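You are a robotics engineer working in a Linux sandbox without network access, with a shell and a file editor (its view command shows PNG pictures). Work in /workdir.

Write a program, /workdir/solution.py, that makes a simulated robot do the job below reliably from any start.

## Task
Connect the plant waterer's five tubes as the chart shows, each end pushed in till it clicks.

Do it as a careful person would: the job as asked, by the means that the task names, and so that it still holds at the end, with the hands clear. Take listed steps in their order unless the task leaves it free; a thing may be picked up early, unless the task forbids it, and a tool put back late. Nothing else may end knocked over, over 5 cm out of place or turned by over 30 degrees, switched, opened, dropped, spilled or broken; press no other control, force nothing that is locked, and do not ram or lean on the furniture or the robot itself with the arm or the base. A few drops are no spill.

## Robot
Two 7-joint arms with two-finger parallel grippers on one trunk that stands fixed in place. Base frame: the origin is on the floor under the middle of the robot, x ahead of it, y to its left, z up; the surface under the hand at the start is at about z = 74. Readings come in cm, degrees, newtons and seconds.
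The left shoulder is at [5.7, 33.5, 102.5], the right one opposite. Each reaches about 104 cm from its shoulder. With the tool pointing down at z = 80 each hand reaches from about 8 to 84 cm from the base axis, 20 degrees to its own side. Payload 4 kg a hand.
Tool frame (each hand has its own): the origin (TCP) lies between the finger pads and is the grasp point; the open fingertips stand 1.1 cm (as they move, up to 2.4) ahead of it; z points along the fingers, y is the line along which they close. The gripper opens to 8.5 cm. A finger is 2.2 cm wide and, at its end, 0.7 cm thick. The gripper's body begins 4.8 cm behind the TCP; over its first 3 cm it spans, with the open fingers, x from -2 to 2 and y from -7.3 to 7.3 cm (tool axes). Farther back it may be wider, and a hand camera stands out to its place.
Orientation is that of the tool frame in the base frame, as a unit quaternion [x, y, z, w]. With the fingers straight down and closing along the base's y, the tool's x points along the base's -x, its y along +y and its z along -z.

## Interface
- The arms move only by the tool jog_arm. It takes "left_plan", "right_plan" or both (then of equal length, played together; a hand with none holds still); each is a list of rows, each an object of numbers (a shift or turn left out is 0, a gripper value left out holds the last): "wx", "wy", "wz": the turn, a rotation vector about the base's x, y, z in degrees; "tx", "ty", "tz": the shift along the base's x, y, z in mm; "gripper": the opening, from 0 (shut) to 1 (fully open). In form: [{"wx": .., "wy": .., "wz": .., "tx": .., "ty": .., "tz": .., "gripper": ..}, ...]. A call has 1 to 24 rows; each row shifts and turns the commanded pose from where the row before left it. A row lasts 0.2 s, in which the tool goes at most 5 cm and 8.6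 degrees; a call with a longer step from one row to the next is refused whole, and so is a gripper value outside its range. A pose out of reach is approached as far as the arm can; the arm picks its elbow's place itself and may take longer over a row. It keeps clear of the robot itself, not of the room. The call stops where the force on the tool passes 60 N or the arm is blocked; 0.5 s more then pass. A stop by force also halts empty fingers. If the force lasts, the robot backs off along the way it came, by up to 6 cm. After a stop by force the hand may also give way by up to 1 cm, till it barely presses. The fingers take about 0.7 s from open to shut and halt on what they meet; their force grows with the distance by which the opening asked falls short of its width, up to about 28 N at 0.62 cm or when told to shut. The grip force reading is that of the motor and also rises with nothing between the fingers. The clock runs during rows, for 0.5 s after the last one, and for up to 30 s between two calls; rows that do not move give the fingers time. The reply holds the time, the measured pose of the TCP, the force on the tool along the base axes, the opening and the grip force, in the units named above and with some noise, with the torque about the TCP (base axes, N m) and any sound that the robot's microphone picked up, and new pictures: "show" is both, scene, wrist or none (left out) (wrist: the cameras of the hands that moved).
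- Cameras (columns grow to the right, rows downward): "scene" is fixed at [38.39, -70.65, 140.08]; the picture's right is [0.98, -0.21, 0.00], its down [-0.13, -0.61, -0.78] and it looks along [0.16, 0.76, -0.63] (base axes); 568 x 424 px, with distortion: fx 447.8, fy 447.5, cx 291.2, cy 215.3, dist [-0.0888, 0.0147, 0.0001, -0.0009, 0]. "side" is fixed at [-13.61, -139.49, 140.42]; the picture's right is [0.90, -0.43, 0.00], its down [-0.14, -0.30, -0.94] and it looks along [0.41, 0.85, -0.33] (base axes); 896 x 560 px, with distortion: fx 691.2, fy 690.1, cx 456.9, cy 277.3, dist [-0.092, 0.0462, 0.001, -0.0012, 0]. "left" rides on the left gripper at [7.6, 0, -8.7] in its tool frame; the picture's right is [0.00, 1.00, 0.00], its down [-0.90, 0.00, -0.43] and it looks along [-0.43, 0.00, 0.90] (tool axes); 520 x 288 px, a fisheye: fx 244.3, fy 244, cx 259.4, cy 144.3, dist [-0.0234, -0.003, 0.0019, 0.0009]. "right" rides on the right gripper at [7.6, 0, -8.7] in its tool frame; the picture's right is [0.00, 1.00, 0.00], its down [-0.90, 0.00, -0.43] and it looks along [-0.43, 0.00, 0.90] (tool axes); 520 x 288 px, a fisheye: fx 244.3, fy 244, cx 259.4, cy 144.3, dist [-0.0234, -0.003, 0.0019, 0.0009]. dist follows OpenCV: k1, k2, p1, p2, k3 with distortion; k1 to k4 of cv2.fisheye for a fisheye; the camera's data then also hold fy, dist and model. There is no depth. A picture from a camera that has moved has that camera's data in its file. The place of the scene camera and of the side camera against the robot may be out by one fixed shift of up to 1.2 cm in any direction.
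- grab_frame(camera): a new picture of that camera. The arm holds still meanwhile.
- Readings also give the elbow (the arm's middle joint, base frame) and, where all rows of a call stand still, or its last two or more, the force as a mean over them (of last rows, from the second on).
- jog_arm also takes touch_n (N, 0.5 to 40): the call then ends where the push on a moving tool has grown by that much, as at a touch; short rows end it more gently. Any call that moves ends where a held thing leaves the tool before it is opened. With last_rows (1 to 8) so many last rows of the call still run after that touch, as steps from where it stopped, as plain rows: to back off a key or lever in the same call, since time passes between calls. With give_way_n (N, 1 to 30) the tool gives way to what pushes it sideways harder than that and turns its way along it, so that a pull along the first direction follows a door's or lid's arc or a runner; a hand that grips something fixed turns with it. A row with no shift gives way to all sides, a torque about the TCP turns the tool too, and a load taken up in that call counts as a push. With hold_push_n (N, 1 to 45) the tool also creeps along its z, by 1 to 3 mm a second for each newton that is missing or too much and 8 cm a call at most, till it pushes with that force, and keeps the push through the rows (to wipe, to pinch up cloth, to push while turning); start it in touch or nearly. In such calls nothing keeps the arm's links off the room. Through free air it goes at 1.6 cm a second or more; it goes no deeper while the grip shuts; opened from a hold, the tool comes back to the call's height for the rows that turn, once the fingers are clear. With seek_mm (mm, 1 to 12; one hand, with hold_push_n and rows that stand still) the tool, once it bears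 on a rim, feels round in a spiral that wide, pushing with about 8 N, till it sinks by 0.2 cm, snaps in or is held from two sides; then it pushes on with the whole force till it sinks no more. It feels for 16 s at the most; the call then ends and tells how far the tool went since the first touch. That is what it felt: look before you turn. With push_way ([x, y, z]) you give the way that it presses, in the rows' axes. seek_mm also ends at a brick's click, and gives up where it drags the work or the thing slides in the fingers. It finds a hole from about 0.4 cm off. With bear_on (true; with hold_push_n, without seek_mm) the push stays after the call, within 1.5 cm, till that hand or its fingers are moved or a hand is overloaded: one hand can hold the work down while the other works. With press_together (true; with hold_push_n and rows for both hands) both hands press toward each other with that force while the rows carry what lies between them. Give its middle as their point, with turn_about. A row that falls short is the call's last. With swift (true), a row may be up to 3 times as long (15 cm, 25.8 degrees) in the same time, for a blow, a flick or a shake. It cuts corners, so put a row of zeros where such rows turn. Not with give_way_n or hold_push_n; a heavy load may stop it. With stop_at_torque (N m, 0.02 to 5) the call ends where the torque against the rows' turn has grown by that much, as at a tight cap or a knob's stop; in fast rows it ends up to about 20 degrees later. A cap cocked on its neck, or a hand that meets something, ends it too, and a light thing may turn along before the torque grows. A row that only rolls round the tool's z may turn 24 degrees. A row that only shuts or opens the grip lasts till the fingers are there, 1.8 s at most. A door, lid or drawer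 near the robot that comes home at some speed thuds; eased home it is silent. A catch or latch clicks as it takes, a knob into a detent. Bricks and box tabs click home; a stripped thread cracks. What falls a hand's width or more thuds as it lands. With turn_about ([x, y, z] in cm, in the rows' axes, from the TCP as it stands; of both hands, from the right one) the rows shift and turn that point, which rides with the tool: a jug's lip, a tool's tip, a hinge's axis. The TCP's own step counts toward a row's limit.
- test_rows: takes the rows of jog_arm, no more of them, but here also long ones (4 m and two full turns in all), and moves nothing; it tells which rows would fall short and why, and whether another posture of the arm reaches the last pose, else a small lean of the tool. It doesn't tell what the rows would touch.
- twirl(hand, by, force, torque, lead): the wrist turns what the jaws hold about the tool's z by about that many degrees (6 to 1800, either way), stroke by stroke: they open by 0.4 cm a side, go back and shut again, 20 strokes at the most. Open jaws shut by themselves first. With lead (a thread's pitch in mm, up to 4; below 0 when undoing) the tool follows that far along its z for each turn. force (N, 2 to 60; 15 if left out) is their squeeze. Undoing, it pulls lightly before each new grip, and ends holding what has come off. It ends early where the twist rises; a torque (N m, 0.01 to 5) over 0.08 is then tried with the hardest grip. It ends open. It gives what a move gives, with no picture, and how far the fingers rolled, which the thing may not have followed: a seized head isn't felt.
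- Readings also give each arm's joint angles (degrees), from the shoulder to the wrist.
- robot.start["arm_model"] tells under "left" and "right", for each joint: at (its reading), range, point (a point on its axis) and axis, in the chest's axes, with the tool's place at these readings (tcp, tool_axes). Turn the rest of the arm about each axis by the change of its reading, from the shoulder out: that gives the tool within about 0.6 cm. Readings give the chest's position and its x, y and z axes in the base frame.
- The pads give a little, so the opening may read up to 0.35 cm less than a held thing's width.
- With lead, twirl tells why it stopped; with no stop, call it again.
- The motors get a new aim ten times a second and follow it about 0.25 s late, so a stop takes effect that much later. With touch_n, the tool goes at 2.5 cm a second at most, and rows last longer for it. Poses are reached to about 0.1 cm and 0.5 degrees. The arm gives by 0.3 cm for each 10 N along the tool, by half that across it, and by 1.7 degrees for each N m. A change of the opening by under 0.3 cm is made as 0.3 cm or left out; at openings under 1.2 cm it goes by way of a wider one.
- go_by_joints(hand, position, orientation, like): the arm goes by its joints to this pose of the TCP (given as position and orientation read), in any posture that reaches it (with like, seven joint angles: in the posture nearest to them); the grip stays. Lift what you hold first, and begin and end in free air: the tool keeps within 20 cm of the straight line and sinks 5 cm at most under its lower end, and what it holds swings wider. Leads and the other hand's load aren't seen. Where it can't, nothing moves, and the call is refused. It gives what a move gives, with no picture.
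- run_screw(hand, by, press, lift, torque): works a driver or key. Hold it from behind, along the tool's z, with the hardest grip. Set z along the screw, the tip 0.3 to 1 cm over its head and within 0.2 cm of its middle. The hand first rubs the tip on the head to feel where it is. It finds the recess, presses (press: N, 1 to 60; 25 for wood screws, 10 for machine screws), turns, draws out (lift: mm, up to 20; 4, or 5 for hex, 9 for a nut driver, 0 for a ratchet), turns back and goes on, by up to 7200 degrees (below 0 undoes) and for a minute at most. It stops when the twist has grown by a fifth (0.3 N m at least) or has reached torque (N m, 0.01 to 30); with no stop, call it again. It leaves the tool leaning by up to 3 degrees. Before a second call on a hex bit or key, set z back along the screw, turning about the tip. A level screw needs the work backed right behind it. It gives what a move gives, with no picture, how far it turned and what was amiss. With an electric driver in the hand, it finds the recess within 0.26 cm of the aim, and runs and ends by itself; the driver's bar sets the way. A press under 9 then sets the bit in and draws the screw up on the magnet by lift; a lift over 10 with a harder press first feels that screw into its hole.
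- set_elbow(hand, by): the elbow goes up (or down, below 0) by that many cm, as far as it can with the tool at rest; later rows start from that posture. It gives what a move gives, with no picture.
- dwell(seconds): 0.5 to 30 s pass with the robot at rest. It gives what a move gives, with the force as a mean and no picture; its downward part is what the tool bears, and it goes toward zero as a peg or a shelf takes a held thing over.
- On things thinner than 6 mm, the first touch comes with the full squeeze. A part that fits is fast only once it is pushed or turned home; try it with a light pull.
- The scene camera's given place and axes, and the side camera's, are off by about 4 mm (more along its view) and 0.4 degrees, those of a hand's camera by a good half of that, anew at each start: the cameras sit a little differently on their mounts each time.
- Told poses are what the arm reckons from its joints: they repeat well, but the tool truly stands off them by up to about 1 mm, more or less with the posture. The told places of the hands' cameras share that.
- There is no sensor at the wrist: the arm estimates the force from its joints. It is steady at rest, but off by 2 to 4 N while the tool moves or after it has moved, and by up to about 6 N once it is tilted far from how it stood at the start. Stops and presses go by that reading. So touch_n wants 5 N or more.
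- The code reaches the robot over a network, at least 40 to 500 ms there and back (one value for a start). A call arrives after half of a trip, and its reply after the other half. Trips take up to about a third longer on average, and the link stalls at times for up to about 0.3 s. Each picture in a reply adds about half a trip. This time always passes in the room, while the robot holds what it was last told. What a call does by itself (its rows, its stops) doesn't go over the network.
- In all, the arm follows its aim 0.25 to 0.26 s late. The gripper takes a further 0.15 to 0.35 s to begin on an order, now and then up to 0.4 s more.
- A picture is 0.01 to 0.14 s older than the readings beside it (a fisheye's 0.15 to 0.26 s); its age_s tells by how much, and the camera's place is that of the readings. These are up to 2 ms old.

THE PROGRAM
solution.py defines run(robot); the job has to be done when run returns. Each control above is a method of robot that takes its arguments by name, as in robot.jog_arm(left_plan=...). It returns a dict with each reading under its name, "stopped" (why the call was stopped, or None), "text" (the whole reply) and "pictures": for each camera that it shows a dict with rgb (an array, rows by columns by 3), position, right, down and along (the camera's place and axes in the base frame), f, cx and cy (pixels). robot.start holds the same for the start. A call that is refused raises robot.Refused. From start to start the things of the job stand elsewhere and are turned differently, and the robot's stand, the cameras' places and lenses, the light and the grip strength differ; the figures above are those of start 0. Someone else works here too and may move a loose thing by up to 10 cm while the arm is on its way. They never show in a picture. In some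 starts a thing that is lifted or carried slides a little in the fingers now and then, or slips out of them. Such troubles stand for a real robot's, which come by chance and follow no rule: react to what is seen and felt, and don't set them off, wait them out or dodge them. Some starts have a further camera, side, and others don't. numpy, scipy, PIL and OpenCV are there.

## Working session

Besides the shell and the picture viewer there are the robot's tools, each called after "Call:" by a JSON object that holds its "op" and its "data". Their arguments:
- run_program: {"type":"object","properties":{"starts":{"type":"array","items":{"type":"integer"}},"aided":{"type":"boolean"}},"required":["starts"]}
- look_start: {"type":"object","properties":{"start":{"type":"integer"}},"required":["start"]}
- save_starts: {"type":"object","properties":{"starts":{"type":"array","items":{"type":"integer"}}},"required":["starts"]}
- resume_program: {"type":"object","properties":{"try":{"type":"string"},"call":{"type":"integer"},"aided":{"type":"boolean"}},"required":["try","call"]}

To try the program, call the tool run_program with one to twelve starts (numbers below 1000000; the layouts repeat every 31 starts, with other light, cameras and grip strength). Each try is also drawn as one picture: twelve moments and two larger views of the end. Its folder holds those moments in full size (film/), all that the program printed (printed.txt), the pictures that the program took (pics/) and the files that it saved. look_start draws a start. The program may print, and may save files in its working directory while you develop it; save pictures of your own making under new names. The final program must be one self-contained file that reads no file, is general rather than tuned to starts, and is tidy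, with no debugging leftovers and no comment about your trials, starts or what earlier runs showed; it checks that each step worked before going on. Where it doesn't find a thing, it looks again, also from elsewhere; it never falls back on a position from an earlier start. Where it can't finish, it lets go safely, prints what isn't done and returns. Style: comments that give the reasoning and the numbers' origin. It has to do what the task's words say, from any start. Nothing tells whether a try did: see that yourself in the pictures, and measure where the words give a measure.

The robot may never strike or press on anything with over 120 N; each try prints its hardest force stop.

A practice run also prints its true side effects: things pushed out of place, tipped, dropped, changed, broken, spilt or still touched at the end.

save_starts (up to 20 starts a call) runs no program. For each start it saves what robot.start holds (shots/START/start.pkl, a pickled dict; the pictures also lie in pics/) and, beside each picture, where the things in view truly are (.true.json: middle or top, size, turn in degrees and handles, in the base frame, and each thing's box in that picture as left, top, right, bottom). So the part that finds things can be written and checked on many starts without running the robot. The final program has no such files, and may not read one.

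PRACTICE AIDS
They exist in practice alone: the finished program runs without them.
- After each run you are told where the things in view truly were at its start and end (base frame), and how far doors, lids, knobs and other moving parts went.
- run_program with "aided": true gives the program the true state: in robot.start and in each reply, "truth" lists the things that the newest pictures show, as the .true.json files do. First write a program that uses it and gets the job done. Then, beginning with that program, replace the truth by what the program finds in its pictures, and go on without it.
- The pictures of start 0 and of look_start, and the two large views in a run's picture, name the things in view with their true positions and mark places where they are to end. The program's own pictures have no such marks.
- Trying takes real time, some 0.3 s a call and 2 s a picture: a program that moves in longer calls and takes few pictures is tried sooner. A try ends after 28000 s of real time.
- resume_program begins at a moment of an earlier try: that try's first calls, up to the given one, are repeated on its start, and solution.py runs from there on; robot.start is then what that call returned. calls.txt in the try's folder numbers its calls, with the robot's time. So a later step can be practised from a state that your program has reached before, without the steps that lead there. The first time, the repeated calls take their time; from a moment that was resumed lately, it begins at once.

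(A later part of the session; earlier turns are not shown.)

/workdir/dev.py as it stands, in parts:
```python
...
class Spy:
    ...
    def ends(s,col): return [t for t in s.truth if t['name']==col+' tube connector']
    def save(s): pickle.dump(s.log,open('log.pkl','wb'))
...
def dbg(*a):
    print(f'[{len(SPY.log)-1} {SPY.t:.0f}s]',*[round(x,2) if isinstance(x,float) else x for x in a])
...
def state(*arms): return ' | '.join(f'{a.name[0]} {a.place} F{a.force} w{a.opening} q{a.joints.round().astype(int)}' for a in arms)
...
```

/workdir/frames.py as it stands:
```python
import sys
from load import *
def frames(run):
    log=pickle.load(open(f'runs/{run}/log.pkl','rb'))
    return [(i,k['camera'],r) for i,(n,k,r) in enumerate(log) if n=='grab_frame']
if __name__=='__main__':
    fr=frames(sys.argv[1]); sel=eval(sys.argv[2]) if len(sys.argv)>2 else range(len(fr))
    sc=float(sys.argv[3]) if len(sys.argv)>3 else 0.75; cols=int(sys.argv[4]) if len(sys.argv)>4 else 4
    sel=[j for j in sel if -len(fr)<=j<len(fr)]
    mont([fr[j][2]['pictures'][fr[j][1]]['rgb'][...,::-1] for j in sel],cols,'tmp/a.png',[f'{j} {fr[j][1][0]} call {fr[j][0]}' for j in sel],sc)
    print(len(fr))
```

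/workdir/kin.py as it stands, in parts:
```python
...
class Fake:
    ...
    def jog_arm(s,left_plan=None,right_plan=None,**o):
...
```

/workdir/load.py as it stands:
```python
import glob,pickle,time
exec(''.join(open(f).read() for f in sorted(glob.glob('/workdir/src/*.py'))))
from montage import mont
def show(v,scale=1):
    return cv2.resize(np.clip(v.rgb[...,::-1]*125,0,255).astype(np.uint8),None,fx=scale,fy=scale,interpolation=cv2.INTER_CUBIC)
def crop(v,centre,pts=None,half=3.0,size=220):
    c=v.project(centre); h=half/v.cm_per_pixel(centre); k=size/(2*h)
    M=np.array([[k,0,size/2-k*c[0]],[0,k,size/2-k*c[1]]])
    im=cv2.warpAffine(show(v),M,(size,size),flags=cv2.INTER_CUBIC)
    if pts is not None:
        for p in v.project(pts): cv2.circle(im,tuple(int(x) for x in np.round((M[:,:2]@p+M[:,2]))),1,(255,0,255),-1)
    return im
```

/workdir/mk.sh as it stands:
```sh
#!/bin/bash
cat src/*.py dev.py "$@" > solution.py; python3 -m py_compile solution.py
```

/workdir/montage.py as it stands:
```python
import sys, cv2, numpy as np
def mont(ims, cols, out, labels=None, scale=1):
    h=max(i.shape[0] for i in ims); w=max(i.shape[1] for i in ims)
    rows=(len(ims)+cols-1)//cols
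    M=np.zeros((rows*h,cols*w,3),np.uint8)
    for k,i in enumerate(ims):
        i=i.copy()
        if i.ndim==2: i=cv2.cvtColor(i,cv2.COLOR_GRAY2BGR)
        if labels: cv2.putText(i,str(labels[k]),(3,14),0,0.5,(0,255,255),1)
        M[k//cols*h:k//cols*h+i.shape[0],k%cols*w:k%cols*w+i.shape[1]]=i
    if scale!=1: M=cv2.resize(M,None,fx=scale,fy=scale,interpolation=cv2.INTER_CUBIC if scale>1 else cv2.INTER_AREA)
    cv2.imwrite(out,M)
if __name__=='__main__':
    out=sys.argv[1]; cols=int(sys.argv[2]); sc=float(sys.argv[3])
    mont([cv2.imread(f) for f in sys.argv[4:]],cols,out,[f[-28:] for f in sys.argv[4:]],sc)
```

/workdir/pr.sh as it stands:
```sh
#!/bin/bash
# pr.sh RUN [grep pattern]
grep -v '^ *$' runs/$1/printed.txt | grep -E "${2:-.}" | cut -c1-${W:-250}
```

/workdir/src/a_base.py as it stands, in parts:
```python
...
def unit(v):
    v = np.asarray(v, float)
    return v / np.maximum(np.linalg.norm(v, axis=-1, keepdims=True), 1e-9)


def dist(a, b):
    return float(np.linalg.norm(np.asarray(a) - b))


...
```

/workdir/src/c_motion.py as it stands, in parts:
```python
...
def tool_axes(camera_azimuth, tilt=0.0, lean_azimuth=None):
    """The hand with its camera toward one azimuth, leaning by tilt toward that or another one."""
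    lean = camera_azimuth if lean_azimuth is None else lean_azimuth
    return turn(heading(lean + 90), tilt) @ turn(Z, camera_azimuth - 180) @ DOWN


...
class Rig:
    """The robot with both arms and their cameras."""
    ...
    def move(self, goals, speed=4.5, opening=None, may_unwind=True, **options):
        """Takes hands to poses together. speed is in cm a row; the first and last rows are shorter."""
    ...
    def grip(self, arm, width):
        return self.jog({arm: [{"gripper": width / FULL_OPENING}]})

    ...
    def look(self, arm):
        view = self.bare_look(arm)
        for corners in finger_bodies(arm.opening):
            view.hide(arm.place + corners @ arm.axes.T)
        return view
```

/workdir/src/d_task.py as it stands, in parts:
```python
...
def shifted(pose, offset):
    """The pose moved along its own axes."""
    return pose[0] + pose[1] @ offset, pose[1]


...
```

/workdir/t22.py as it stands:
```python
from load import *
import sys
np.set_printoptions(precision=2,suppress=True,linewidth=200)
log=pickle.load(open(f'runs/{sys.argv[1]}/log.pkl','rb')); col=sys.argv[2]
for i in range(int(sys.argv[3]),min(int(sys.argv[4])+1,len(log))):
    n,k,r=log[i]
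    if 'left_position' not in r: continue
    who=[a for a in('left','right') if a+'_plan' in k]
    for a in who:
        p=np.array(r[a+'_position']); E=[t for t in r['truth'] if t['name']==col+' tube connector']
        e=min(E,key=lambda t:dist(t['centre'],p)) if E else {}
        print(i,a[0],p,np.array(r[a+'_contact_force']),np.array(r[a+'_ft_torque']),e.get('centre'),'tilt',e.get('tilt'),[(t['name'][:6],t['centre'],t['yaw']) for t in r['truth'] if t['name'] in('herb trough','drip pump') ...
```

```bash
cd /workdir && for r in 007_start0 008_start0 008_start2 008_start6 009_start2; do echo == $r; python3 - $r <<'E'
import sys,pickle,numpy as np
np.set_printoptions(precision=2,suppress=True,linewidth=200)
log=pickle.load(open(f'runs/{sys.argv[1]}/log.pkl','rb'))
for i,(n,k,r) in enumerate(log):
    if n!='jog_arm': continue
    for a in('left','right'):
        rows=k.get(a+'_plan')
        if rows and r[a+'_position'][2]<86.5 and r[a+'_width']<1.6 and abs(np.array(r[a+'_contact_force'])).max()>5 and r[a+'_position'][2]>80:
            print(i,a[0],np.round([sum(w.get(c,0) for w in rows) for c in('tx','ty','tz')],1),np.array(r[a+'_position']),np.array(r[a+'_contact_force']),'snap'*('snap' in r['text']),{x:y for x,y in k.items() if 'plan' not in x} or '')
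E
done 2>&1 | head -70; ./pr.sh 011_start0 'pushed|hover'; ./pr.sh 011_start8 'pushed|hover'; ./pr.sh 011_start6 'pushed|hover'
```

```text
== 007_start0
== 008_start0
== 008_start2
80 r [ 0.  0. -1.] [ 59.44 -17.1   84.89] [-1.5 -1.1  5.1]  
81 r [ 0.  0. -1.] [ 59.46 -17.02  84.87] [-1.5 -0.5  6.2]  
82 r [ 0.  0. -1.] [ 59.47 -17.01  84.86] [-1.5 -0.8  7.8]  
83 r [ 0.  0. -1.] [ 59.48 -16.97  84.84] [-1.8 -0.3  9.1]  
84 r [ 0.  0. -1.] [ 59.49 -16.95  84.81] [-2.1  0.5 10.7]  
85 r [ 0.  0. -1.] [ 59.48 -16.95  84.8 ] [-0.5  0.6 10.4]  
86 r [ 0.  0. -1.] [ 59.48 -16.93  84.79] [-1.1  0.6 11.8]  
87 r [ 0.  0. -1.] [ 59.48 -16.92  84.73] [-1.3  0.3 12.9]  
88 r [ 0.  0. -1.] [ 59.47 -17.15  84.38] [-2.9 -1.1 11. ]  
89 r [ 0.  0. -1.] [ 59.46 -17.15  84.38] [-1.7 -1.1 12.2]  
90 r [ 0.  0. -1.] [ 59.47 -17.15  84.37] [-3.9 -1.8 14.6]  
91 r [ 0.  0. -1.] [ 59.46 -17.15  84.37] [-2.6 -1.5 15.9]  
92 r [ 0.  0. -1.] [ 59.47 -17.15  84.37] [-4.8 -2.2 18.1]  
93 r [ 0.  0. -1.] [ 59.46 -17.15  84.37] [-3.7 -2.2 19.5]  
94 r [ 0.  0. -1.] [ 59.47 -17.15  84.37] [-5.7 -2.6 21.5]  
95 r [ 0.  0. -1.] [ 59.46 -17.15  84.37] [-4.4 -2.7 22.8]  
96 r [ 0.  0. -1.] [ 59.46 -17.15  84.37] [-4.9 -2.9 24.8]  
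97 r [ 0.  0. -1.] [ 59.46 -17.15  84.37] [-5.5 -3.2 26.5]  
98 r [ 0.  0. -1.] [ 59.46 -17.15  84.37] [-6.1 -3.4 28.2]  
99 r [ 0.  0. -1.] [ 59.46 -17.16  84.37] [-6.4 -3.9 29.8]  
100 r [ 0.  0. -1.] [ 59.46 -17.16  84.37] [-6.8 -4.  31.9]  
101 r [ 0.  0. -1.] [ 59.46 -17.16  84.36] [-7.4 -4.2 33.6]  
103 r [0. 0. 2.] [ 59.46 -17.15  84.37] [-6.4 -3.7 30.4]  
104 r [0. 0. 2.] [ 59.47 -17.15  84.37] [-5.4 -3.1 26.8]  
105 r [0. 0. 2.] [ 59.47 -17.15  84.37] [-4.5 -2.5 23.1]  
106 r [0. 0. 2.] [ 59.47 -17.15  84.37] [-3.5 -2.1 19.5]  
107 r [0. 0. 2.] [ 59.47 -17.15  84.37] [-2.7 -1.4 16.1]  
108 r [0. 0. 2.] [ 59.47 -17.15  84.38] [-1.7 -0.7 12.5]  
109 r [0. 0. 2.] [ 59.47 -17.14  84.38] [-1.  -0.4  8.9]  
110 r [0. 0. 2.] [ 59.47 -17.14  84.38] [0.1 0.2 5.3]  
123 l [ 0.  0. -1.] [ 44.62 -14.42  83.03] [ 0.2 -0.5  5.4]  
124 l [ 0.  0. -1.] [ 44.63 -14.45  82.98] [-0.1 -0.4  6.8]  
125 l [ 0.  0. -1.] [ 44.63 -14.45  82.96] [-0.2 -0.2  7.2]  
126 l [ 0.  0. -1.] [ 44.63 -14.45  82.94] [-0.5  0.5  8.7]  
127 l [ 0.  0. -1.] [ 44.64 -14.44  82.85] [-1.   0.1  9.7]  
128 l [ 0.  0. -1.] [ 44.63 -14.44  82.82] [-1.2  0.5 10.7]  
129 l [ 0.  0. -1.] [ 44.6  -14.44  82.78] [-1.2  1.2 12.4]  
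130 l [ 0.  0. -1.] [ 44.6  -14.45  82.74] [-1.6  1.6 13.7]  
131 l [ 0.  0. -1.] [ 44.6  -14.45  82.73] [-1.7  1.8 14.3]  
132 l [ 0.  0. -1.] [ 44.61 -14.42  82.72] [-1.9  2.2 15.4]  
133 l [ 0.  0. -1.] [ 44.61 -14.42  82.69] [-2.6  3.  16.8]  
134 l [ 0.  0. -1.] [ 44.63 -14.45  82.28] [-1.   2.2 11.5] snap 
135 l [ 0.  0. -1.] [ 44.63 -14.45  82.27] [-1.3  2.6 12.2]  
136 l [ 0.  0. -1.] [ 44.63 -14.45  82.27] [-1.5  3.  13.7]  
137 l [ 0.  0. -1.] [ 44.63 -14.45  82.27] [-2.   3.5 15.2]  
138 l [ 0.  0. -1.] [ 44.63 -14.45  82.27] [-2.4  3.8 16.8]  
139 l [ 0.  0. -1.] [ 44.63 -14.45  82.27] [-2.9  4.3 18.2]  
140 l [ 0.  0. -1.] [ 44.63 -14.45  82.27] [-3.2  4.9 19.8]  
141 l [ 0.  0. -1.] [ 44.63 -14.45  82.27] [-3.5  5.3 21.3]  
142 l [ 0.  0. -1.] [ 44.63 -14.45  82.26] [-4.1  5.6 22.7]  
143 l [ 0.  0. -1.] [ 44.63 -14.46  82.26] [-4.3  6.2 24.1]  
144 l [ 0.  0. -1.] [ 44.63 -14.46  82.25] [-4.8  6.6 25.8]  
145 l [ 0.  0. -1.] [ 44.63 -14.46  82.25] [-4.9  6.6 26.7]  
146 l [ 0.  0. -1.] [ 44.63 -14.46  82.24] [-5.8  7.6 28.5]  
147 l [ 0.  0. -1.] [ 44.64 -14.46  82.23] [-5.9  7.6 29.7]  
148 l [ 0.  0. -1.] [ 44.63 -14.45  82.2 ] [-6.   8.4 30.8]  
149 l [ 0.  0. -1.] [ 44.63 -14.46  82.19] [-6.7  9.1 32.9]  
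150 l [ 0.  0. -1.] [ 44.63 -14.46  82.19] [-6.9  9.3 34.4]  
151 l [ 0.  0. -1.] [ 44.64 -14.46  82.19] [-7.5  9.8 35.9]  
153 l [0. 0. 2.] [ 44.64 -14.46  82.19] [-6.6  8.8 32.8]  
154 l [0. 0. 2.] [ 44.64 -14.47  82.19] [-6.   7.9 29.9]  
155 l [0. 0. 2.] [ 44.65 -14.47  82.19] [-5.2  7.1 26.7]  
156 l [0. 0. 2.] [ 44.65 -14.47  82.19] [-4.5  6.2 23.9]  
157 l [0. 0. 2.] [ 44.66 -14.47  82.19] [-3.6  5.4 20.8]  
158 l [0. 0. 2.] [ 44.66 -14.47  82.2 ] [-2.8  4.4 17.8]  
159 l [0. 0. 2.] [ 44.67 -14.47  82.2 ] [-2.   3.4 14.7]  
160 l [0. 0. 2.] [ 44.67 -14.46  82.2 ] [-1.2  2.4 11.8]  
[68 110s] hover l [63.83 -1.91 85.85] F[ 2.2 -0.6  0.2] w1.4 q[  -5   67  -56   63   20   55 -115] | r [48.94  2.57 83.5 ] F[ 0.7 -1.  -0.7] w1.4 q[ 29  48 -41 105  86  58  55] [ 0.24 -0.03  2.09] [ 0.26 -0.02  1.53]
[69 113s] pushed left [ 0.03  0.05 -0.67] [ 1.6  0.2 -3.8] 0.2 1 [0.23 0.03 2.12]
[70 116s] pushed right [ 0.38  0.01 -1.05] [ 2.  -0.5 -0.2] -1.3 1 [ 0.24 -0.01  1.56]
[68 109s] hover l [53.33 -7.45 85.73] F[-0.1  0.6 -2. ] w1.39 q[  -2   58  -53   84   17   37 -124] | r [40.38 -2.57 83.63] F[-0.3 -1.7 -2.5] w1.36 q[ 30  42 -45 124  92  58  39] [ 0.11 -0.02  2.16] [-0.03 -0.03  2.26]
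[69 112s] pushed left [ 0.12 -0.03 -0.76] [-1.5 -0.7 -1.2] -2.0 1 [ 0.1  -0.03  2.19]
[70 116s] pushed right [-0.05 -0.05 -0.75] [ 0.5 -3.  -0.9] -3.1 1 [0.04 0.03 2.28]
[68 110s] hover l [57.83 -4.91 85.73] F[-0.6  0.2  0.1] w1.39 q[  -4   61  -53   77   17   43 -119] | r [44.99 -3.61 83.45] F[-1.1  0.1 -1.2] w1.36 q[ 26  44 -43 118  89  58  44] [ 0.17 -0.16  1.99] [-0.   -0.07  2.14]
[69 114s] pushed left [ 0.06  0.01 -0.68] [-0.6  2.7  0.9] 0.1 1 [ 0.08 -0.07  2.02]
[70 116s] pushed right [ 0.07  0.04 -0.21] [-1.1 -1.4  2.3] -0.6 0 [ 0.05 -0.06  2.11]
[72 136s] pushed right [ 0.14 -0.04 -0.41] [0.1 2.4 0.1] -0.6 0 [-0.08 -0.06  1.96]
[74 156s] pushed right [-0.17  0.   -1.05] [-4.  -1.   2.1] -0.6 1 [-0.22 -0.01  1.87]
```

```bash
cd /workdir && cat > t23.py <<'E'
from load import *
import sys
np.set_printoptions(precision=2,suppress=True,linewidth=200)
for run in sys.argv[1:]:
  log=pickle.load(open(f'runs/{run}/log.pkl','rb')); last=-9
  for i,(n,k,r) in enumerate(log):
    if n=='jog_arm' and k.get('touch_n',0)>20:
        a='left' if 'left_plan' in k else 'right'
        def plug(r):
            p=np.array(r[a+'_position']); return min((t for t in r['truth'] if t['name'].endswith('connector')),key=lambda t:dist(t['centre'],p-2*Z))
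        if 'seek_mm' in log[i-1][1]: continue
        b,e=plug(log[i-1][2]),plug(r); p0,p1=np.array(log[i-1][2][a+'_position']),np.array(r[a+'_position'])
        ax=Rotation.from_quat(r[a+'_orientation']).as_matrix(); back=unit(ax[:,0]*[1,1,0]); side=np.cross(Z,back)
        d=np.array(e['centre'])-b['centre']
        print(run,e['name'][:5],a[0],'z',b['centre'][2],e['centre'][2],'tilt',b['tilt'],e['tilt'],'plug moved back/side %.2f %.2f'%(d@back,d@side),'tcp %.2f %.2f'%((p1-p0)@back,(p1-p0)@side),r['stopped'][11:17],'SNAP'*('snap' in r['text']))
E
python3 t23.py 011_start{0,2,5,6,8}
```

```text
011_start0 red t l z 84.0 83.0 tilt 1 2 plug moved back/side 0.01 -0.10 tcp 0.04 -0.03 row 12 SNAP
011_start0 red t r z 82.1 80.8 tilt 1 3 plug moved back/side -0.30 -0.02 tcp -0.26 0.00 row 15 SNAP
011_start2 red t l z 84.0 82.9 tilt 1 2 plug moved back/side -0.10 -0.01 tcp 0.02 0.04 row 14 SNAP
011_start2 red t r z 81.9 80.7 tilt 0 1 plug moved back/side -0.10 0.00 tcp -0.05 -0.02 row 13 SNAP
011_start2 yello l z 84.0 83.4 tilt 1 6 plug moved back/side 0.01 -0.10 tcp -0.01 -0.02 row 12 
011_start5 red t l z 84.2 83.2 tilt 3 1 plug moved back/side -0.21 0.08 tcp -0.12 0.03 row 12 
011_start5 red t r z 81.9 80.7 tilt 1 2 plug moved back/side -0.10 -0.00 tcp -0.17 -0.05 row 13 SNAP
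011_start5 yello l z 84.1 82.9 tilt 0 0 plug moved back/side -0.10 -0.01 tcp -0.10 0.03 row 14 SNAP
011_start5 yello r z 81.8 80.7 tilt 1 2 plug moved back/side 0.10 0.00 tcp 0.03 -0.01 row 12 SNAP
011_start5 green r z 84.2 82.9 tilt 0 2 plug moved back/side -0.20 0.02 tcp -0.13 0.00 row 15 SNAP
011_start5 green l z 82.1 80.7 tilt 1 3 plug moved back/side -0.20 0.00 tcp -0.23 0.01 row 15 SNAP
011_start5 blue  r z 84.2 83.6 tilt 1 1 plug moved back/side -0.20 0.02 tcp -0.13 0.08 row 11 
011_start6 red t l z 84.0 83.0 tilt 3 4 plug moved back/side 0.01 -0.10 tcp 0.10 -0.00 row 13 SNAP
011_start6 red t r z 81.7 81.2 tilt 6 7 plug moved back/side 0.11 -0.09 tcp 0.03 -0.06 row 9  
011_start8 red t l z 83.9 82.9 tilt 2 2 plug moved back/side 0.01 -0.10 tcp 0.04 -0.10 row 14 SNAP
011_start8 red t r z 81.8 80.7 tilt 1 2 plug moved back/side 0.00 0.00 tcp 0.06 0.07 row 12 SNAP
```

```bash
cd /workdir && sed -n '66,72p' runs/011_start5/calls.txt | cut -c1-200; cat > e6.py <<'E'
import numpy as np
np.set_printoptions(precision=2,suppress=True,linewidth=200)
def run(robot):
    r=robot.start; print('arm_model' in r)
    a=HAND
    def show(tag,r):
        p=np.array(r[a+'_position']); E=[t for t in r.get('truth',[]) if t['name'].endswith('connector')]
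        e=min(E,key=lambda t:np.linalg.norm(np.array(t['centre'])-p+[0,0,2])) if E else {}
        print(tag,r['time_s'],p,np.array(r.get(a+'_mean force',r[a+'_contact_force'])),e.get('centre'),e.get('tilt'),'SNAP'*('snap' in r['text']),r.get('stopped') or '')
        return 'snap' in r['text']
    def jog(rows,**k): return robot.jog_arm(**{a+'_plan':rows},**k)
    def circle(rad,n=8):
        P=[np.zeros(2)]+[rad*np.array([np.cos(t),np.sin(t)]) for t in np.linspace(0,2*np.pi,n+1)]+[np.zeros(2)]
        return [{'tx':float(d[0]),'ty':float(d[1])} for d in np.diff(P,axis=0)]
    show('start',r); down=0
    for d,rad in((6,0),(6,2),(3,2),(3,2.5),(3,3),(3,3)):
        down+=d
        if show(f'down {down}',jog([{'tz':-1.5}]*int(d/1.5)+[{}]*3)): break
        if rad and show(f' wiggle {rad}',jog(circle(rad)+[{}]*3)): break
    show('up',jog([{'tz':2}]*3+[{}]*3))
    print(' '*2000)
E
(echo "HAND='right'"; cat e6.py) > solution.py
```

```text
66 124.5 s jog_arm
67 125.7 s jog_arm
68 127.0 s jog_arm
69 130.1 s jog_arm
70 138.0 s jog_arm
71 140.5 s jog_arm
72 144.1 s jog_arm
```

Call:
{"op": "resume_program", "data": {"try": "011_start6", "call": 69, "aided": true}}

```text
start 6: the program ran to its end; ended at 142 s after 12 calls; force stops 0; side effects: wt red tube a is still touched; wt red tube b is still touched; wt trough is still touched; picture: runs/012_start6/film.png
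truly, at the start (base frame, cm): blue tube middle [38.9, 28.6, 74.4]; blue tube connector middle [48.5, 28.6, 74.7], turned -103.0 degrees; blue tube connector middle [47.5, 24.3, 74.7], turned -103.0 degrees; black tube middle [33.7, 18.1, 74.4]; black tube connector middle [43.3, 19.2, 74.7], turned -97.0 degrees; black tube connector middle [42.8, 14.9, 74.7], turned -97.0 degrees; green tube middle [34.3, 10.8, 74.4]; green tube connector middle [44.0, 10.7, 74.7], turned -104.0 degrees; green tube connector middle [42.9, 6.4, 74.7], turned -104.0 degrees; red tube middle [38.8, -20.8, 74.4]; red tube connector middle [48.5, -20.9, 74.7], turned -104.0 degrees; red tube connector middle [47.4, -25.2, 74.7], turned -104.0 degrees; yellow tube middle [38.3, -32.0, 74.4]; yellow tube connector middle [47.9, -30.9, 74.7], turned -97.0 degrees; yellow tube connector middle [47.4, -35.2, 74.7], turned -97.0 degrees; herb trough middle [59.1, -9.9, 79.6], turned -92.0 degrees
truly, at the end (base frame, cm): blue tube middle [38.9, 28.6, 74.4]; blue tube connector middle [48.5, 28.6, 74.7], turned -103.0 degrees; blue tube connector middle [47.5, 24.3, 74.7], turned -103.0 degrees; black tube middle [33.7, 18.1, 74.4]; black tube connector middle [43.3, 19.2, 74.7], turned -97.0 degrees; black tube connector middle [42.8, 14.9, 74.7], turned -97.0 degrees; green tube middle [34.3, 10.8, 74.4]; green tube connector middle [44.0, 10.7, 74.7], turned -104.0 degrees; green tube connector middle [42.9, 6.4, 74.7], turned -104.0 degrees; red tube middle [51.8, -5.3, 91.1]; red tube connector middle [57.7, -5.9, 83.0], turned 159.0 degrees; red tube connector middle [46.3, -3.7, 81.2], turned -151.0 degrees; yellow tube middle [38.3, -32.0, 74.4]; yellow tube connector middle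 [47.9, -30.9, 74.7], turned -97.0 degrees; yellow tube connector middle [47.4, -35.2, 74.7], turned -97.0 degrees; drip pump middle [44.3, -7.3, 76.8], turned -96.0 degrees
5.47] [46.2, -3.7, 81.2] 7  
 wiggle 2.5 130.5 [44.99 -3.51 82.83] [-5.21 -4.82 22.32] [46.2, -3.7, 81.2] 9  
down 21 132.1 [45.   -3.51 82.8 ] [-6.22 -5.64 27.32] [46.2, -3.7, 81.2] 10  
 wiggle 3 135.3 [45.06 -3.53 82.73] [-6.85 -4.56 26.09] [46.3, -3.7, 81.2] 11  
down 24 136.9 [45.09 -3.52 82.58] [-7.68 -5.29 30.19] [46.3, -3.7, 81.2] 11  
 wiggle 3 140.1 [45.11 -3.54 82.44] [-5.52 -4.17 25.85] [46.3, -3.7, 81.2] 12  
up 141.9 [45.12 -3.54 82.45] [-2.91 -2.22 16.34] [46.3, -3.7, 81.2] 12
```

```bash
cd /workdir && ./pr.sh 012_start6; ./pr.sh 011_start6 'close|took|port|hover|pushed|sought|between' | head -20 | cut -c1-330; python3 t22.py 011_start6 red 56 76
```

```text
True
start 113.7 [44.95 -3.59 83.44] [-2.7 -0.2 -0.6] [46.2, -3.8, 81.7] 6 SNAP stopped in row 13 (left hand): the force on the tool changed by as much as was asked; the commanded pose now lies on the row's line, as far along as the tool got
down 6 115.7 [44.89 -3.54 83.15] [-2.29 -2.4   8.27] [46.1, -3.7, 81.4] 6  
down 12 117.7 [44.86 -3.52 83.01] [-4.73 -4.08 16.87] [46.1, -3.7, 81.2] 6  
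 wiggle 2 120.9 [44.88 -3.51 82.99] [-4.98 -3.73 14.7 ] [46.1, -3.7, 81.2] 6  
down 15 122.5 [44.89 -3.5  82.97] [-6.28 -4.88 20.15] [46.1, -3.7, 81.2] 6  
 wiggle 2 125.7 [44.89 -3.5  82.94] [-4.53 -3.19 20.09] [46.1, -3.7, 81.2] 7  
down 18 127.3 [44.9  -3.5  82.91] [-5.25 -3.97 25.47] [46.2, -3.7, 81.2] 7  
 wiggle 2.5 130.5 [44.99 -3.51 82.83] [-5.21 -4.82 22.32] [46.2, -3.7, 81.2] 9  
down 21 132.1 [45.   -3.51 82.8 ] [-6.22 -5.64 27.32] [46.2, -3.7, 81.2] 10  
 wiggle 3 135.3 [45.06 -3.53 82.73] [-6.85 -4.56 26.09] [46.3, -3.7, 81.2] 11  
down 24 136.9 [45.09 -3.52 82.58] [-7.68 -5.29 30.19] [46.3, -3.7, 81.2] 11  
 wiggle 3 140.1 [45.11 -3.54 82.44] [-5.52 -4.17 25.85] [46.3, -3.7, 81.2] 12  
up 141.9 [45.12 -3.54 82.45] [-2.91 -2.22 16.34] [46.3, -3.7, 81.2] 12  
[35 65s] close 1.0 [ 50.58  -3.96 102.4 ] [-0.3  -0.12 -0.95] 1.0 true [ 50.6  -4.1 102.3]
[38 68s] between [ 0.02 -0.06 -0.08] 0.91 true [ 0.02 -0.14 -0.1 ]
[39 70s] took l [ 51.    -2.83 103.87] F[-0.07  1.75  0.1 ] w1.39 q[ -12   48  -60   74   -3   63 -129] [ 0.17 -0.    1.85] true [ 0.17 -0.04  2.07]
[52 94s] close 1.0 [ 46.16   2.54 104.08] [ 0.    0.29 -0.96] 1.0 true [ 46.4   2.6 104. ]
[55 97s] between [ 0.43  0.15 -0.24] 1.0 true [ 0.24  0.06 -0.08]
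[56 99s] took r [ 45.16   2.04 105.64] F[-0.93  0.13  0.8 ] w1.36 q[  0  18 -65 108  60  42  82] [ 0.08 -0.    1.81] true [-0.02 -0.05  2.13]
[65 106s] port [57.52 -5.68 81.8 ] [57.76 -5.74 81.67] 0.9
[65 106s] port [45.8 -3.3 79.6] [45.86 -3.65 79.53] 0.67
[68 110s] hover l [57.83 -4.91 85.73] F[-0.6  0.2  0.1] w1.39 q[  -4   61  -53   77   17   43 -119] | r [44.99 -3.61 83.45] F[-1.1  0.1 -1.2] w1.36 q[ 26  44 -43 118  89  58  44] [ 0.17 -0.16  1.99] [-0.   -0.07  2.14]
[69 114s] pushed left [ 0.06  0.01 -0.68] [-0.6  2.7  0.9] 0.1 1 [ 0.08 -0.07  2.02]
[70 116s] pushed right [ 0.07  0.04 -0.21] [-1.1 -1.4  2.3] -0.6 0 [ 0.05 -0.06  2.11]
[71 133s] sought [ 0.11 -0.04 -0.26] [-1.89 -0.91  7.72]
[72 136s] pushed right [ 0.14 -0.04 -0.41] [0.1 2.4 0.1] -0.6 0 [-0.08 -0.06  1.96]
[73 153s] sought [-0.18  0.07 -0.39] [-1.25 -0.01  8.1 ]
[74 156s] pushed right [-0.17  0.   -1.05] [-4.  -1.   2.1] -0.6 1 [-0.22 -0.01  1.87]
[104 208s] close 1.0 [ 50.75  -3.95 102.19] [-0.3  -0.11 -0.95] 1.0 true [ 50.7  -4.  102. ]
[107 211s] between [ 0.01  0.   -0.12] 0.97 true [-0.05 -0.05 -0.19]
[108 213s] took l [ 51.21  -2.8  103.68] F[1.05 1.84 0.45] w1.39 q[ -12   48  -60   73   -2   64 -130] [0.1 0.  1.9] true [ 0.25 -0.02  2.11]
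56 r [ 45.16   2.04 105.64] [-0.8  0.   0.8] [-0.09 -0.13  0.05] [46.4, 2.6, 104.0] tilt 18 [('drip p', [44.3, -7.3, 76.8], -96.0)] [] 
57 l [ 57.74  -3.31 103.75] [0.2 1.9 0.7] [-0.36  0.14 -0.02] [57.6, -4.4, 102.0] tilt 2 [('herb t', [59.1, -9.9, 79.6], -92.0)] [] 
57 r [ 43.34  -3.01 103.64] [-1.4  2.1  0.9] [-0.21 -0.19  0.13] [44.6, -3.2, 101.9] tilt 0 [('herb t', [59.1, -9.9, 79.6], -92.0)] [] 
60 l [59.69 -3.4  88.9 ] [-0.3  1.8  0.8] [-0.25 -0.07 -0.14] [59.5, -4.4, 87.2] tilt 3 [('drip p', [44.3, -7.3, 76.8], -96.0)] [] 
60 r [43.46 -1.05 86.72] [-0.4  0.8  2. ] [-0.22 -0.11  0.09] [44.7, -1.2, 84.9] tilt 1 [('drip p', [44.3, -7.3, 76.8], -96.0)] [] 
63 l [55.76 -3.06 89.09] [0.9 2.4 0. ] [-0.41  0.2  -0.11] [55.5, -4.1, 87.3] tilt 3 [('drip p', [44.3, -7.3, 76.8], -96.0)] [] 
63 r [43.17 -5.07 86.76] [0.4 0.7 0.7] [-0.19  0.1   0.19] [44.4, -5.2, 85.0] tilt 2 [('drip p', [44.3, -7.3, 76.8], -96.0)] [] 
66 l [57.82 -4.85 86.33] [-0.2  1.9 -0.1] [-0.41  0.09  0.09] [57.6, -5.9, 84.6] tilt 2 [('drip p', [44.3, -7.3, 76.8], -96.0)] [] 
66 r [44.93 -3.53 84.17] [-3.  -1.3 -0.2] [-0.02 -0.5   0.25] [46.2, -3.7, 82.4] tilt 3 [('drip p', [44.3, -7.3, 76.8], -96.0)] [] 
67 l [57.87 -4.77 85.67] [-0.3  1.6 -0.6] [-0.3   0.08  0.02] [57.7, -5.8, 83.9] tilt 3 [('drip p', [44.3, -7.3, 76.8], -96.0)] [] 
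67 r [44.86 -3.52 83.47] [-2.1 -0.2 -1.4] [-0.14 -0.55  0.1 ] [46.1, -3.7, 81.7] tilt 4 [('drip p', [44.3, -7.3, 76.8], -96.0)] [] 
68 l [57.83 -4.91 85.73] [-0.6  0.2  0.1] [-0.14  0.13 -0.01] [57.6, -5.9, 84.0] tilt 3 [('drip p', [44.3, -7.3, 76.8], -96.0)] [] 
68 r [44.99 -3.61 83.45] [-1.1  0.1 -1.2] [-0.09 -0.43  0.04] [46.2, -3.8, 81.7] tilt 4 [('drip p', [44.3, -7.3, 76.8], -96.0)] [] 
69 l [57.84 -4.81 84.7 ] [-0.6  2.7  0.9] [-0.38  0.   -0.06] [57.7, -5.9, 83.0] tilt 4 [('drip p', [44.3, -7.3, 76.8], -96.0)] ['heard: snap'] stopped in row 13 
70 r [44.94 -3.52 82.95] [-1.1 -1.4  2.3] [ 0.15 -0.24  0.26] [46.1, -3.7, 81.2] tilt 7 [('drip p', [44.3, -7.3, 76.8], -96.0)] [] stopped in row 9 (
71 r [45.03 -3.57 82.91] [-1.6  0.8  4. ] [-0.11 -0.79  0.2 ] [46.2, -3.8, 81.2] tilt 6 [('drip p', [44.4, -7.4, 76.8], -97.0)] [] 
72 r [45.04 -3.57 82.76] [0.1 2.4 0.1] [-0.03 -0.45  0.17] [46.2, -3.8, 81.2] tilt 8 [('drip p', [44.4, -7.4, 76.8], -97.0)] [] stopped in row 8 (
73 r [44.82 -3.3  82.8 ] [-3.7 -2.1 11.3] [0.12 0.03 0.23] [46.0, -3.7, 81.2] tilt 2 [('drip p', [44.4, -7.4, 76.8], -97.0)] [] 
74 r [44.81 -3.38 82.13] [-4.  -1.   2.1] [ 0.01 -0.19  0.32] [46.0, -3.7, 80.7] tilt 1 [('drip p', [44.3, -7.4, 76.8], -96.0)] ['heard: snap'] stopped in row 11 
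75 l [57.58 -4.87 84.73] [-3.3  2.6  1.6] [-0.12  0.18 -0.03] [57.9, -5.8, 83.0] tilt 5 [('drip p', [44.3, -7.4, 76.8], -96.0)] [] 
76 r [44.82 -3.39 82.15] [-0.7 -1.   1.1] [-0.03 -0.12  0.24] [46.0, -3.7, 80.7] tilt 2 [('drip p', [44.3, -7.4, 76.8], -96.0)] [] 
```

```bash
cd /workdir && python3 - <<'E'
import pickle,glob,numpy as np
for f in sorted(glob.glob('runs/0*/log.pkl')):
    log=pickle.load(open(f,'rb'))
    H=[(i,l) for i,(n,k,r) in enumerate(log) for l in r.get('text','').split('\n') if 'heard' in l]
    if H: print(f[5:-8],[(i,l[7:]) for i,l in H])
E
python3 t22.py 008_start2 blue 76 90 | cut -c1-120; python3 frames.py 011_start5 'range(-6,0)' 1 3
```

```text
76 r [ 59.41 -17.1   84.91] [-0.4 -0.6 -1.1] [ 0.1  -0.12  0.11] [48.0, 23.7, 74.7] tilt 90 [('herb t', [60.9, -11.9, 79
77 r [ 59.41 -17.1   84.91] [-0.3 -0.7 -1.3] [ 0.1  -0.1   0.13] [48.0, 23.7, 74.7] tilt 90 [('herb t', [60.9, -11.9, 79
78 r [ 59.42 -17.1   84.9 ] [-0.7 -1.   1.6] [ 0.15 -0.11  0.11] [48.0, 23.7, 74.7] tilt 90 [('herb t', [60.9, -11.9, 79
79 r [ 59.43 -17.1   84.9 ] [-1.1 -1.2  3.4] [ 0.16 -0.09  0.14] [48.0, 23.7, 74.7] tilt 90 [('herb t', [60.9, -11.9, 79
80 r [ 59.44 -17.1   84.89] [-1.5 -1.1  5.1] [ 0.15 -0.09  0.13] [48.0, 23.7, 74.7] tilt 90 [('herb t', [60.9, -11.9, 79
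81 r [ 59.46 -17.02  84.87] [-1.5 -0.5  6.2] [ 0.33 -0.04  0.13] [48.0, 23.7, 74.7] tilt 90 [('herb t', [60.9, -11.9, 79
82 r [ 59.47 -17.01  84.86] [-1.5 -0.8  7.8] [0.37 0.   0.16] [48.0, 23.7, 74.7] tilt 90 [('herb t', [60.9, -11.9, 79.6]
83 r [ 59.48 -16.97  84.84] [-1.8 -0.3  9.1] [ 0.37 -0.02  0.15] [48.0, 23.7, 74.7] tilt 90 [('herb t', [60.9, -11.9, 79
84 r [ 59.49 -16.95  84.81] [-2.1  0.5 10.7] [ 0.42 -0.07  0.13] [48.0, 23.7, 74.7] tilt 90 [('herb t', [60.9, -11.9, 79
85 r [ 59.48 -16.95  84.8 ] [-0.5  0.6 10.4] [ 0.44 -0.08  0.1 ] [48.0, 23.7, 74.7] tilt 90 [('herb t', [60.9, -11.9, 79
86 r [ 59.48 -16.93  84.79] [-1.1  0.6 11.8] [ 0.45 -0.11  0.09] [48.0, 23.7, 74.7] tilt 90 [('herb t', [60.9, -11.9, 79
87 r [ 59.48 -16.92  84.73] [-1.3  0.3 12.9] [ 0.49 -0.11  0.05] [48.0, 23.7, 74.7] tilt 90 [('herb t', [60.9, -11.9, 79
88 r [ 59.47 -17.15  84.38] [-2.9 -1.1 11. ] [ 0.08  0.04 -0.02] [48.0, 23.7, 74.7] tilt 90 [('herb t', [60.9, -11.9, 79
89 r [ 59.46 -17.15  84.38] [-1.7 -1.1 12.2] [ 0.08  0.   -0.02] [48.0, 23.7, 74.7] tilt 90 [('herb t', [60.9, -11.9, 79
90 r [ 59.47 -17.15  84.37] [-3.9 -1.8 14.6] [ 0.09  0.05 -0.05] [48.0, 23.7, 74.7] tilt 90 [('herb t', [60.9, -11.9, 79
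80Traceback (most recent call last):
  File "<stdin>", line 4, in <module>
ValueError: not enough values to unpack (expected 3, got 2)
```

View /workdir/tmp/a.png

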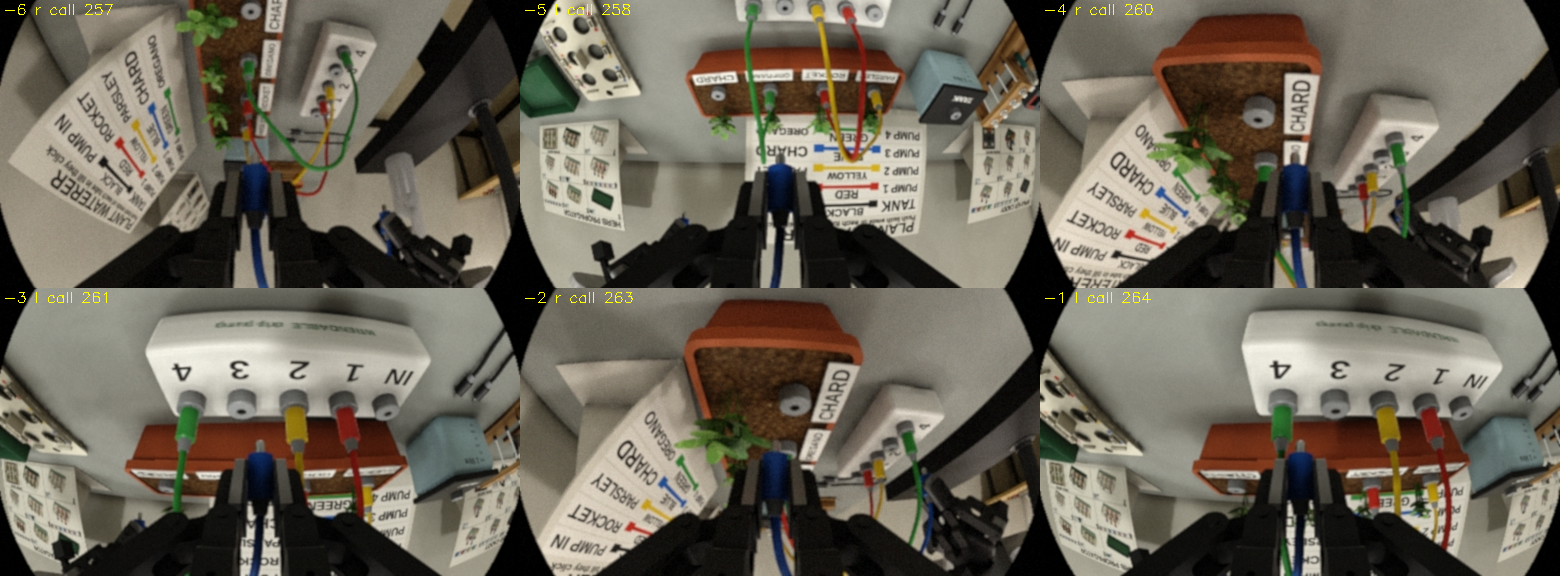

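```bash
cd /workdir && python3 - <<'E'
import pickle,glob,numpy as np
for f in sorted(glob.glob('runs/00[89]*/log.pkl')+glob.glob('runs/011*/log.pkl')):
    log=pickle.load(open(f,'rb'))
    H=[(i,l) for i,e in enumerate(log) for l in e[-1].get('text','').split('\n') if 'heard' in l]
    if H: print(f[5:-8],[(i,l[7:]) for i,l in H])
log=pickle.load(open('runs/008_start2/log.pkl','rb'))
for i in range(76,135,3):
    r=log[i][2]
    if 'truth' in r: print(i,[(t['name'][:5],t['centre'],t['tilt']) for t in r['truth'] if t['name'].endswith('connector') and t['centre'][2]>76])
E
sed -n 1,80p e4.py | head -5; grep -n "tz" e4.py e5.py | head
```

```text
008_start2 [(134, 'snap')]
008_start6 [(134, 'snap')]
011_start0 [(69, 'snap'), (70, 'snap')]
011_start2 [(69, 'snap'), (70, 'snap')]
011_start5 [(70, 'snap'), (72, 'snap'), (136, 'snap'), (137, 'snap'), (202, 'snap'), (203, 'snap'), (273, 'snap')]
011_start6 [(69, 'snap'), (74, 'snap')]
011_start8 [(69, 'snap'), (70, 'snap')]
76 [('green', [59.2, -14.7, 83.0], 5), ('green', [45.6, -14.4, 82.1], 0)]
79 [('green', [59.2, -14.7, 83.0], 5), ('green', [45.6, -14.4, 82.1], 0)]
82 [('green', [59.2, -14.7, 82.9], 2), ('green', [45.5, -14.4, 82.1], 0)]
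85 [('green', [59.3, -14.6, 82.9], 0), ('green', [45.5, -14.4, 82.1], 0)]
88 [('green', [46.3, -20.5, 76.8], 13), ('green', [45.5, -14.4, 82.1], 0)]
91 [('green', [45.5, -14.4, 82.1], 0)]
94 [('green', [45.5, -14.4, 82.1], 0)]
97 [('green', [45.5, -14.4, 82.1], 0)]
100 [('green', [45.5, -14.4, 82.1], 0)]
103 [('green', [45.5, -14.4, 82.1], 0)]
106 [('green', [45.5, -14.4, 82.1], 0)]
109 [('green', [45.5, -14.4, 82.1], 0)]
112 [('green', [45.6, -14.4, 82.1], 0)]
115 [('green', [45.6, -14.4, 82.1], 0)]
118 [('green', [45.6, -14.4, 81.8], 0)]
121 [('green', [45.5, -14.4, 81.6], 0)]
124 [('green', [45.5, -14.4, 81.4], 0)]
127 [('green', [45.5, -14.4, 81.3], 1)]
130 [('green', [45.5, -14.4, 81.2], 1)]
133 [('green', [45.5, -14.4, 81.1], 1)]


np.set_printoptions(precision=2,suppress=True,linewidth=170)
def main(robot):
    job=Job(robot); job.choice=0; job.survey()
e5.py:25:            r=job.jog({a:[{'tz':-1.0},{},{}]})
e5.py:30:            r=job.jog({a:[{'tz':2.0},{},{}]})
e5.py:33:        job.jog({a:[{'tz':-2.0},{},{}]})
```

```bash
cd /workdir && cat > t24.py <<'E'
from load import *
import sys
np.set_printoptions(precision=1,suppress=True,linewidth=200)
log=pickle.load(open(f'runs/{sys.argv[1]}/log.pkl','rb')); a=sys.argv[2]; R0=None
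for i in range(int(sys.argv[3]),min(int(sys.argv[4])+1,len(log))):
    n,k,r=log[i]
    if 'left_position' not in r: continue
    p=np.array(r[a+'_position']); R=Rotation.from_quat(r[a+'_orientation']); R0=R0 or R
    e=min((t for t in r['truth'] if t['name'].endswith('connector')),key=lambda t:dist(t['centre'],p))
    print(i,r['time_s'],p,'hand rot',(R*R0.inv()).as_rotvec(degrees=True),'nominal axis',R.apply([0.574,0,0.819])*57.3,'true tilt',e['tilt'],e['yaw'],r[a+'_width'],r[a+'_finger_force'],((np.array(e['centre'])-p)@R.as_matrix())*10)
E
python3 t24.py 011_start6 right 56 74; python3 t24.py 011_start2 left 122 140
```

```text
56 98.6 [ 45.2   2.  105.6] hand rot [0. 0. 0.] nominal axis [ -0.1  17.1 -54.7] true tilt 18 -140.0 1.36 26.9 [-0.2 -0.5 21.3]
57 101.6 [ 43.3  -3.  103.6] hand rot [-17.4   1.4 -10.1] nominal axis [  0.1  -0.1 -57.3] true tilt 0 -149.0 1.36 27.1 [-0.4 -0.6 21.6]
60 104.6 [43.5 -1.1 86.7] hand rot [-17.5   2.1 -10.2] nominal axis [ -0.7  -0.1 -57.3] true tilt 1 -150.0 1.36 26.8 [-0.  -0.1 22.1]
63 106.1 [43.2 -5.1 86.8] hand rot [-17.2   1.4 -10.3] nominal axis [  0.1   0.1 -57.3] true tilt 2 -150.0 1.36 27.1 [-0.  -0.  21.5]
66 108.1 [44.9 -3.5 84.2] hand rot [-17.2   1.4 -10.3] nominal axis [  0.1   0.1 -57.3] true tilt 3 -150.0 1.36 26.9 [-0.3 -0.4 21.8]
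67 109.2 [44.9 -3.5 83.5] hand rot [-17.6   2.  -10.3] nominal axis [ -0.6  -0.2 -57.3] true tilt 4 -151.0 1.36 27.1 [-0.3 -0.4 21.7]
68 110.5 [45.  -3.6 83.5] hand rot [-17.2   1.6 -10.2] nominal axis [ -0.1   0.1 -57.3] true tilt 4 -151.0 1.36 26.9 [-0.  -0.7 21.4]
69 113.7 [45.  -3.6 83.4] hand rot [-17.2   1.6 -10.2] nominal axis [ -0.1   0.1 -57.3] true tilt 6 -151.0 1.36 26.6 [-0.3 -0.9 21.5]
70 116.1 [44.9 -3.5 83. ] hand rot [-17.1   1.3 -10.4] nominal axis [  0.2   0.2 -57.3] true tilt 7 -151.0 1.36 26.8 [ 0.5 -0.6 21.1]
71 133.3 [45.  -3.6 82.9] hand rot [-16.9   2.6 -13.2] nominal axis [ -0.6   0.5 -57.3] true tilt 6 -153.0 1.39 26.7 [-0.2 -0.6 20.8]
72 135.6 [45.  -3.6 82.8] hand rot [-16.8   2.2 -13.3] nominal axis [ -0.2   0.5 -57.3] true tilt 8 -153.0 1.36 26.7 [-0.8 -0.6 19.6]
73 152.8 [44.8 -3.3 82.8] hand rot [-18.2   4.  -17.5] nominal axis [ -1.5  -0.8 -57.3] true tilt 2 -159.0 1.39 26.9 [-1.4 -0.8 20.2]
74 155.6 [44.8 -3.4 82.1] hand rot [-18.    3.8 -17.8] nominal axis [ -1.3  -0.6 -57.3] true tilt 1 -159.0 1.36 27.6 [-2.2 -0.1 18.7]
122 212.0 [ 49.8   9.8 117.5] hand rot [0. 0. 0.] nominal axis [ -6.9  34.5 -45.2] true tilt 37 29.0 1.39 31.9 [ 0.9  0.4 20.4]
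123 214.8 [ 59.3   3.  103.8] hand rot [-38.1  -1.5 -16.4] nominal axis [ -0.3  -0.1 -57.3] true tilt 1 16.0 1.39 31.6 [ 1.  -0.3 20.7]
126 218.2 [61.3  2.8 89. ] hand rot [-37.9  -1.9 -16.6] nominal axis [  0.1   0.1 -57.3] true tilt 1 16.0 1.39 32.0 [ 0.5  0.4 20.3]
129 220.1 [57.4  3.2 89.1] hand rot [-37.6  -1.7 -16.4] nominal axis [ -0.1   0.4 -57.3] true tilt 1 16.0 1.39 32.2 [ 0.5  0.3 20.5]
132 222.5 [60.   1.3 86.4] hand rot [-37.5  -2.2 -16.1] nominal axis [  0.3   0.4 -57.3] true tilt 0 17.0 1.39 32.1 [-0.  -0.6 20.9]
133 223.5 [60.   1.3 85.7] hand rot [-38.1  -1.5 -16.5] nominal axis [ -0.2  -0.1 -57.3] true tilt 1 16.0 1.39 32.1 [ 0.7 -0.3 20.4]
134 224.6 [60.   1.3 85.7] hand rot [-37.6  -1.7 -16.4] nominal axis [ -0.1   0.4 -57.3] true tilt 1 16.0 1.39 31.9 [ 0.9 -0.2 20.4]
135 227.8 [60.   1.3 85. ] hand rot [-38.2  -1.9 -16.7] nominal axis [  0.1  -0.2 -57.3] true tilt 6 15.0 1.39 31.8 [ 0.5  0.5 19.2]
136 245.0 [59.3  1.3 85.1] hand rot [-38.6  -2.3 -16.7] nominal axis [  0.4  -0.6 -57.3] true tilt 8 15.0 1.39 31.7 [ 0.4  0.2 18.9]
137 247.5 [59.3  1.3 84.8] hand rot [-39.1  -2.3 -16.9] nominal axis [  0.5  -1.1 -57.3] true tilt 8 15.0 1.39 31.6 [-0.  -0.1 19.2]
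138 262.2 [60.4  1.5 85. ] hand rot [-38.5  -2.8 -16.6] nominal axis [  0.8  -0.6 -57.3] true tilt 9 15.0 1.39 31.9 [-0.3  0.  18.5]
139 264.7 [60.4  1.4 84.8] hand rot [-39.4  -2.8 -16.8] nominal axis [  0.8  -1.5 -57.3] true tilt 12 14.0 1.39 31.6 [-0.4  0.1 17.8]
140 282.0 [60.2  0.9 84.9] hand rot [-38.9  -4.1 -15.8] nominal axis [  1.8  -1.2 -57.3] true tilt 29 11.0 1.39 31.9 [-1.2  0.1 18.6]
```

```bash
cd /workdir && cat > e7.py <<'E'
def run(robot):
    global SPY
    SPY=spy=Spy(robot); job=Rig(spy); L,R=job.arms
    try:
        print(state(L))
        job.move({R:(R.place+[-0.35,0,0],R.axes)},speed=0.2)
        for k in range(4):
            r=job.jog({R:[{'tz':-1.5}]*(6 if k==0 else 2)+[{}]*3}); e=min(SPY.ends('red'),key=lambda t:dist(t['centre'],R.place)); dbg(R.place,R.force,e['centre'],e['tilt'],job.clicks)
            if job.clicks: break
        job.jog({R:[{'tz':2.0}]*6})
        job.grip(L,3); job.move({L:shifted(L.pose,[0,0,-7])}); job.move({L:(L.place+12*Z,L.axes)})
        ax=tool_axes(90)
        for x,y in ((60.5,-6.0),(62,-6.2),(63.3,-6.3),(61.5,2.2),(61.3,-14.4)):
            job.move({L:(np.array([x,y,98.]),ax)},opening={L:0.01})
            if x==60.5: job.look(L)
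            job.move({L:(np.array([x,y,82.]),ax)},speed=1,touch_n=7); dbg('probe tip',L.place-[0,0,2.4],L.force)
            job.move({L:(np.array([x,y,98.]),ax)})
    except Exception: print(traceback.format_exc())
    spy.save(); print(' '*3000)
E
./mk.sh e7.py
```

```text
(no output)
```

Call:
{"op": "resume_program", "data": {"try": "011_start6", "call": 69, "aided": true}}

```text
start 6: the program ran to its end; ended at 144 s after 16 calls; force stops 0; side effects: wt red tube b is still touched; picture: runs/013_start6/film.png
truly, at the start (base frame, cm): blue tube middle [38.9, 28.6, 74.4]; blue tube connector middle [48.5, 28.6, 74.7], turned -103.0 degrees; blue tube connector middle [47.5, 24.3, 74.7], turned -103.0 degrees; black tube middle [33.7, 18.1, 74.4]; black tube connector middle [43.3, 19.2, 74.7], turned -97.0 degrees; black tube connector middle [42.8, 14.9, 74.7], turned -97.0 degrees; green tube middle [34.3, 10.8, 74.4]; green tube connector middle [44.0, 10.7, 74.7], turned -104.0 degrees; green tube connector middle [42.9, 6.4, 74.7], turned -104.0 degrees; red tube middle [38.8, -20.8, 74.4]; red tube connector middle [48.5, -20.9, 74.7], turned -104.0 degrees; red tube connector middle [47.4, -25.2, 74.7], turned -104.0 degrees; yellow tube middle [38.3, -32.0, 74.4]; yellow tube connector middle [47.9, -30.9, 74.7], turned -97.0 degrees; yellow tube connector middle [47.4, -35.2, 74.7], turned -97.0 degrees; herb trough middle [59.1, -9.9, 79.6], turned -92.0 degrees
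truly, at the end (base frame, cm): blue tube middle [38.9, 28.6, 74.4]; blue tube connector middle [48.5, 28.6, 74.7], turned -103.0 degrees; blue tube connector middle [47.5, 24.3, 74.7], turned -103.0 degrees; black tube middle [33.7, 18.1, 74.4]; black tube connector middle [43.3, 19.2, 74.7], turned -97.0 degrees; black tube connector middle [42.8, 14.9, 74.7], turned -97.0 degrees; green tube middle [34.3, 10.8, 74.4]; green tube connector middle [44.0, 10.7, 74.7], turned -104.0 degrees; green tube connector middle [42.9, 6.4, 74.7], turned -104.0 degrees; red tube middle [51.1, -5.0, 90.9]; red tube connector middle [58.0, -5.9, 83.0], turned 160.0 degrees; red tube connector middle [46.0, -3.7, 80.8], turned -151.0 degrees; yellow tube middle [38.3, -32.0, 74.4]; yellow tube connector middle [47.9, -30.9, 74.7], turned -97.0 degrees; yellow tube connector middle [47.4, -35.2, 74.7], turned -97.0 degrees; drip pump middle [44.3, -7.3, 76.8], turned -96.0 degrees
```

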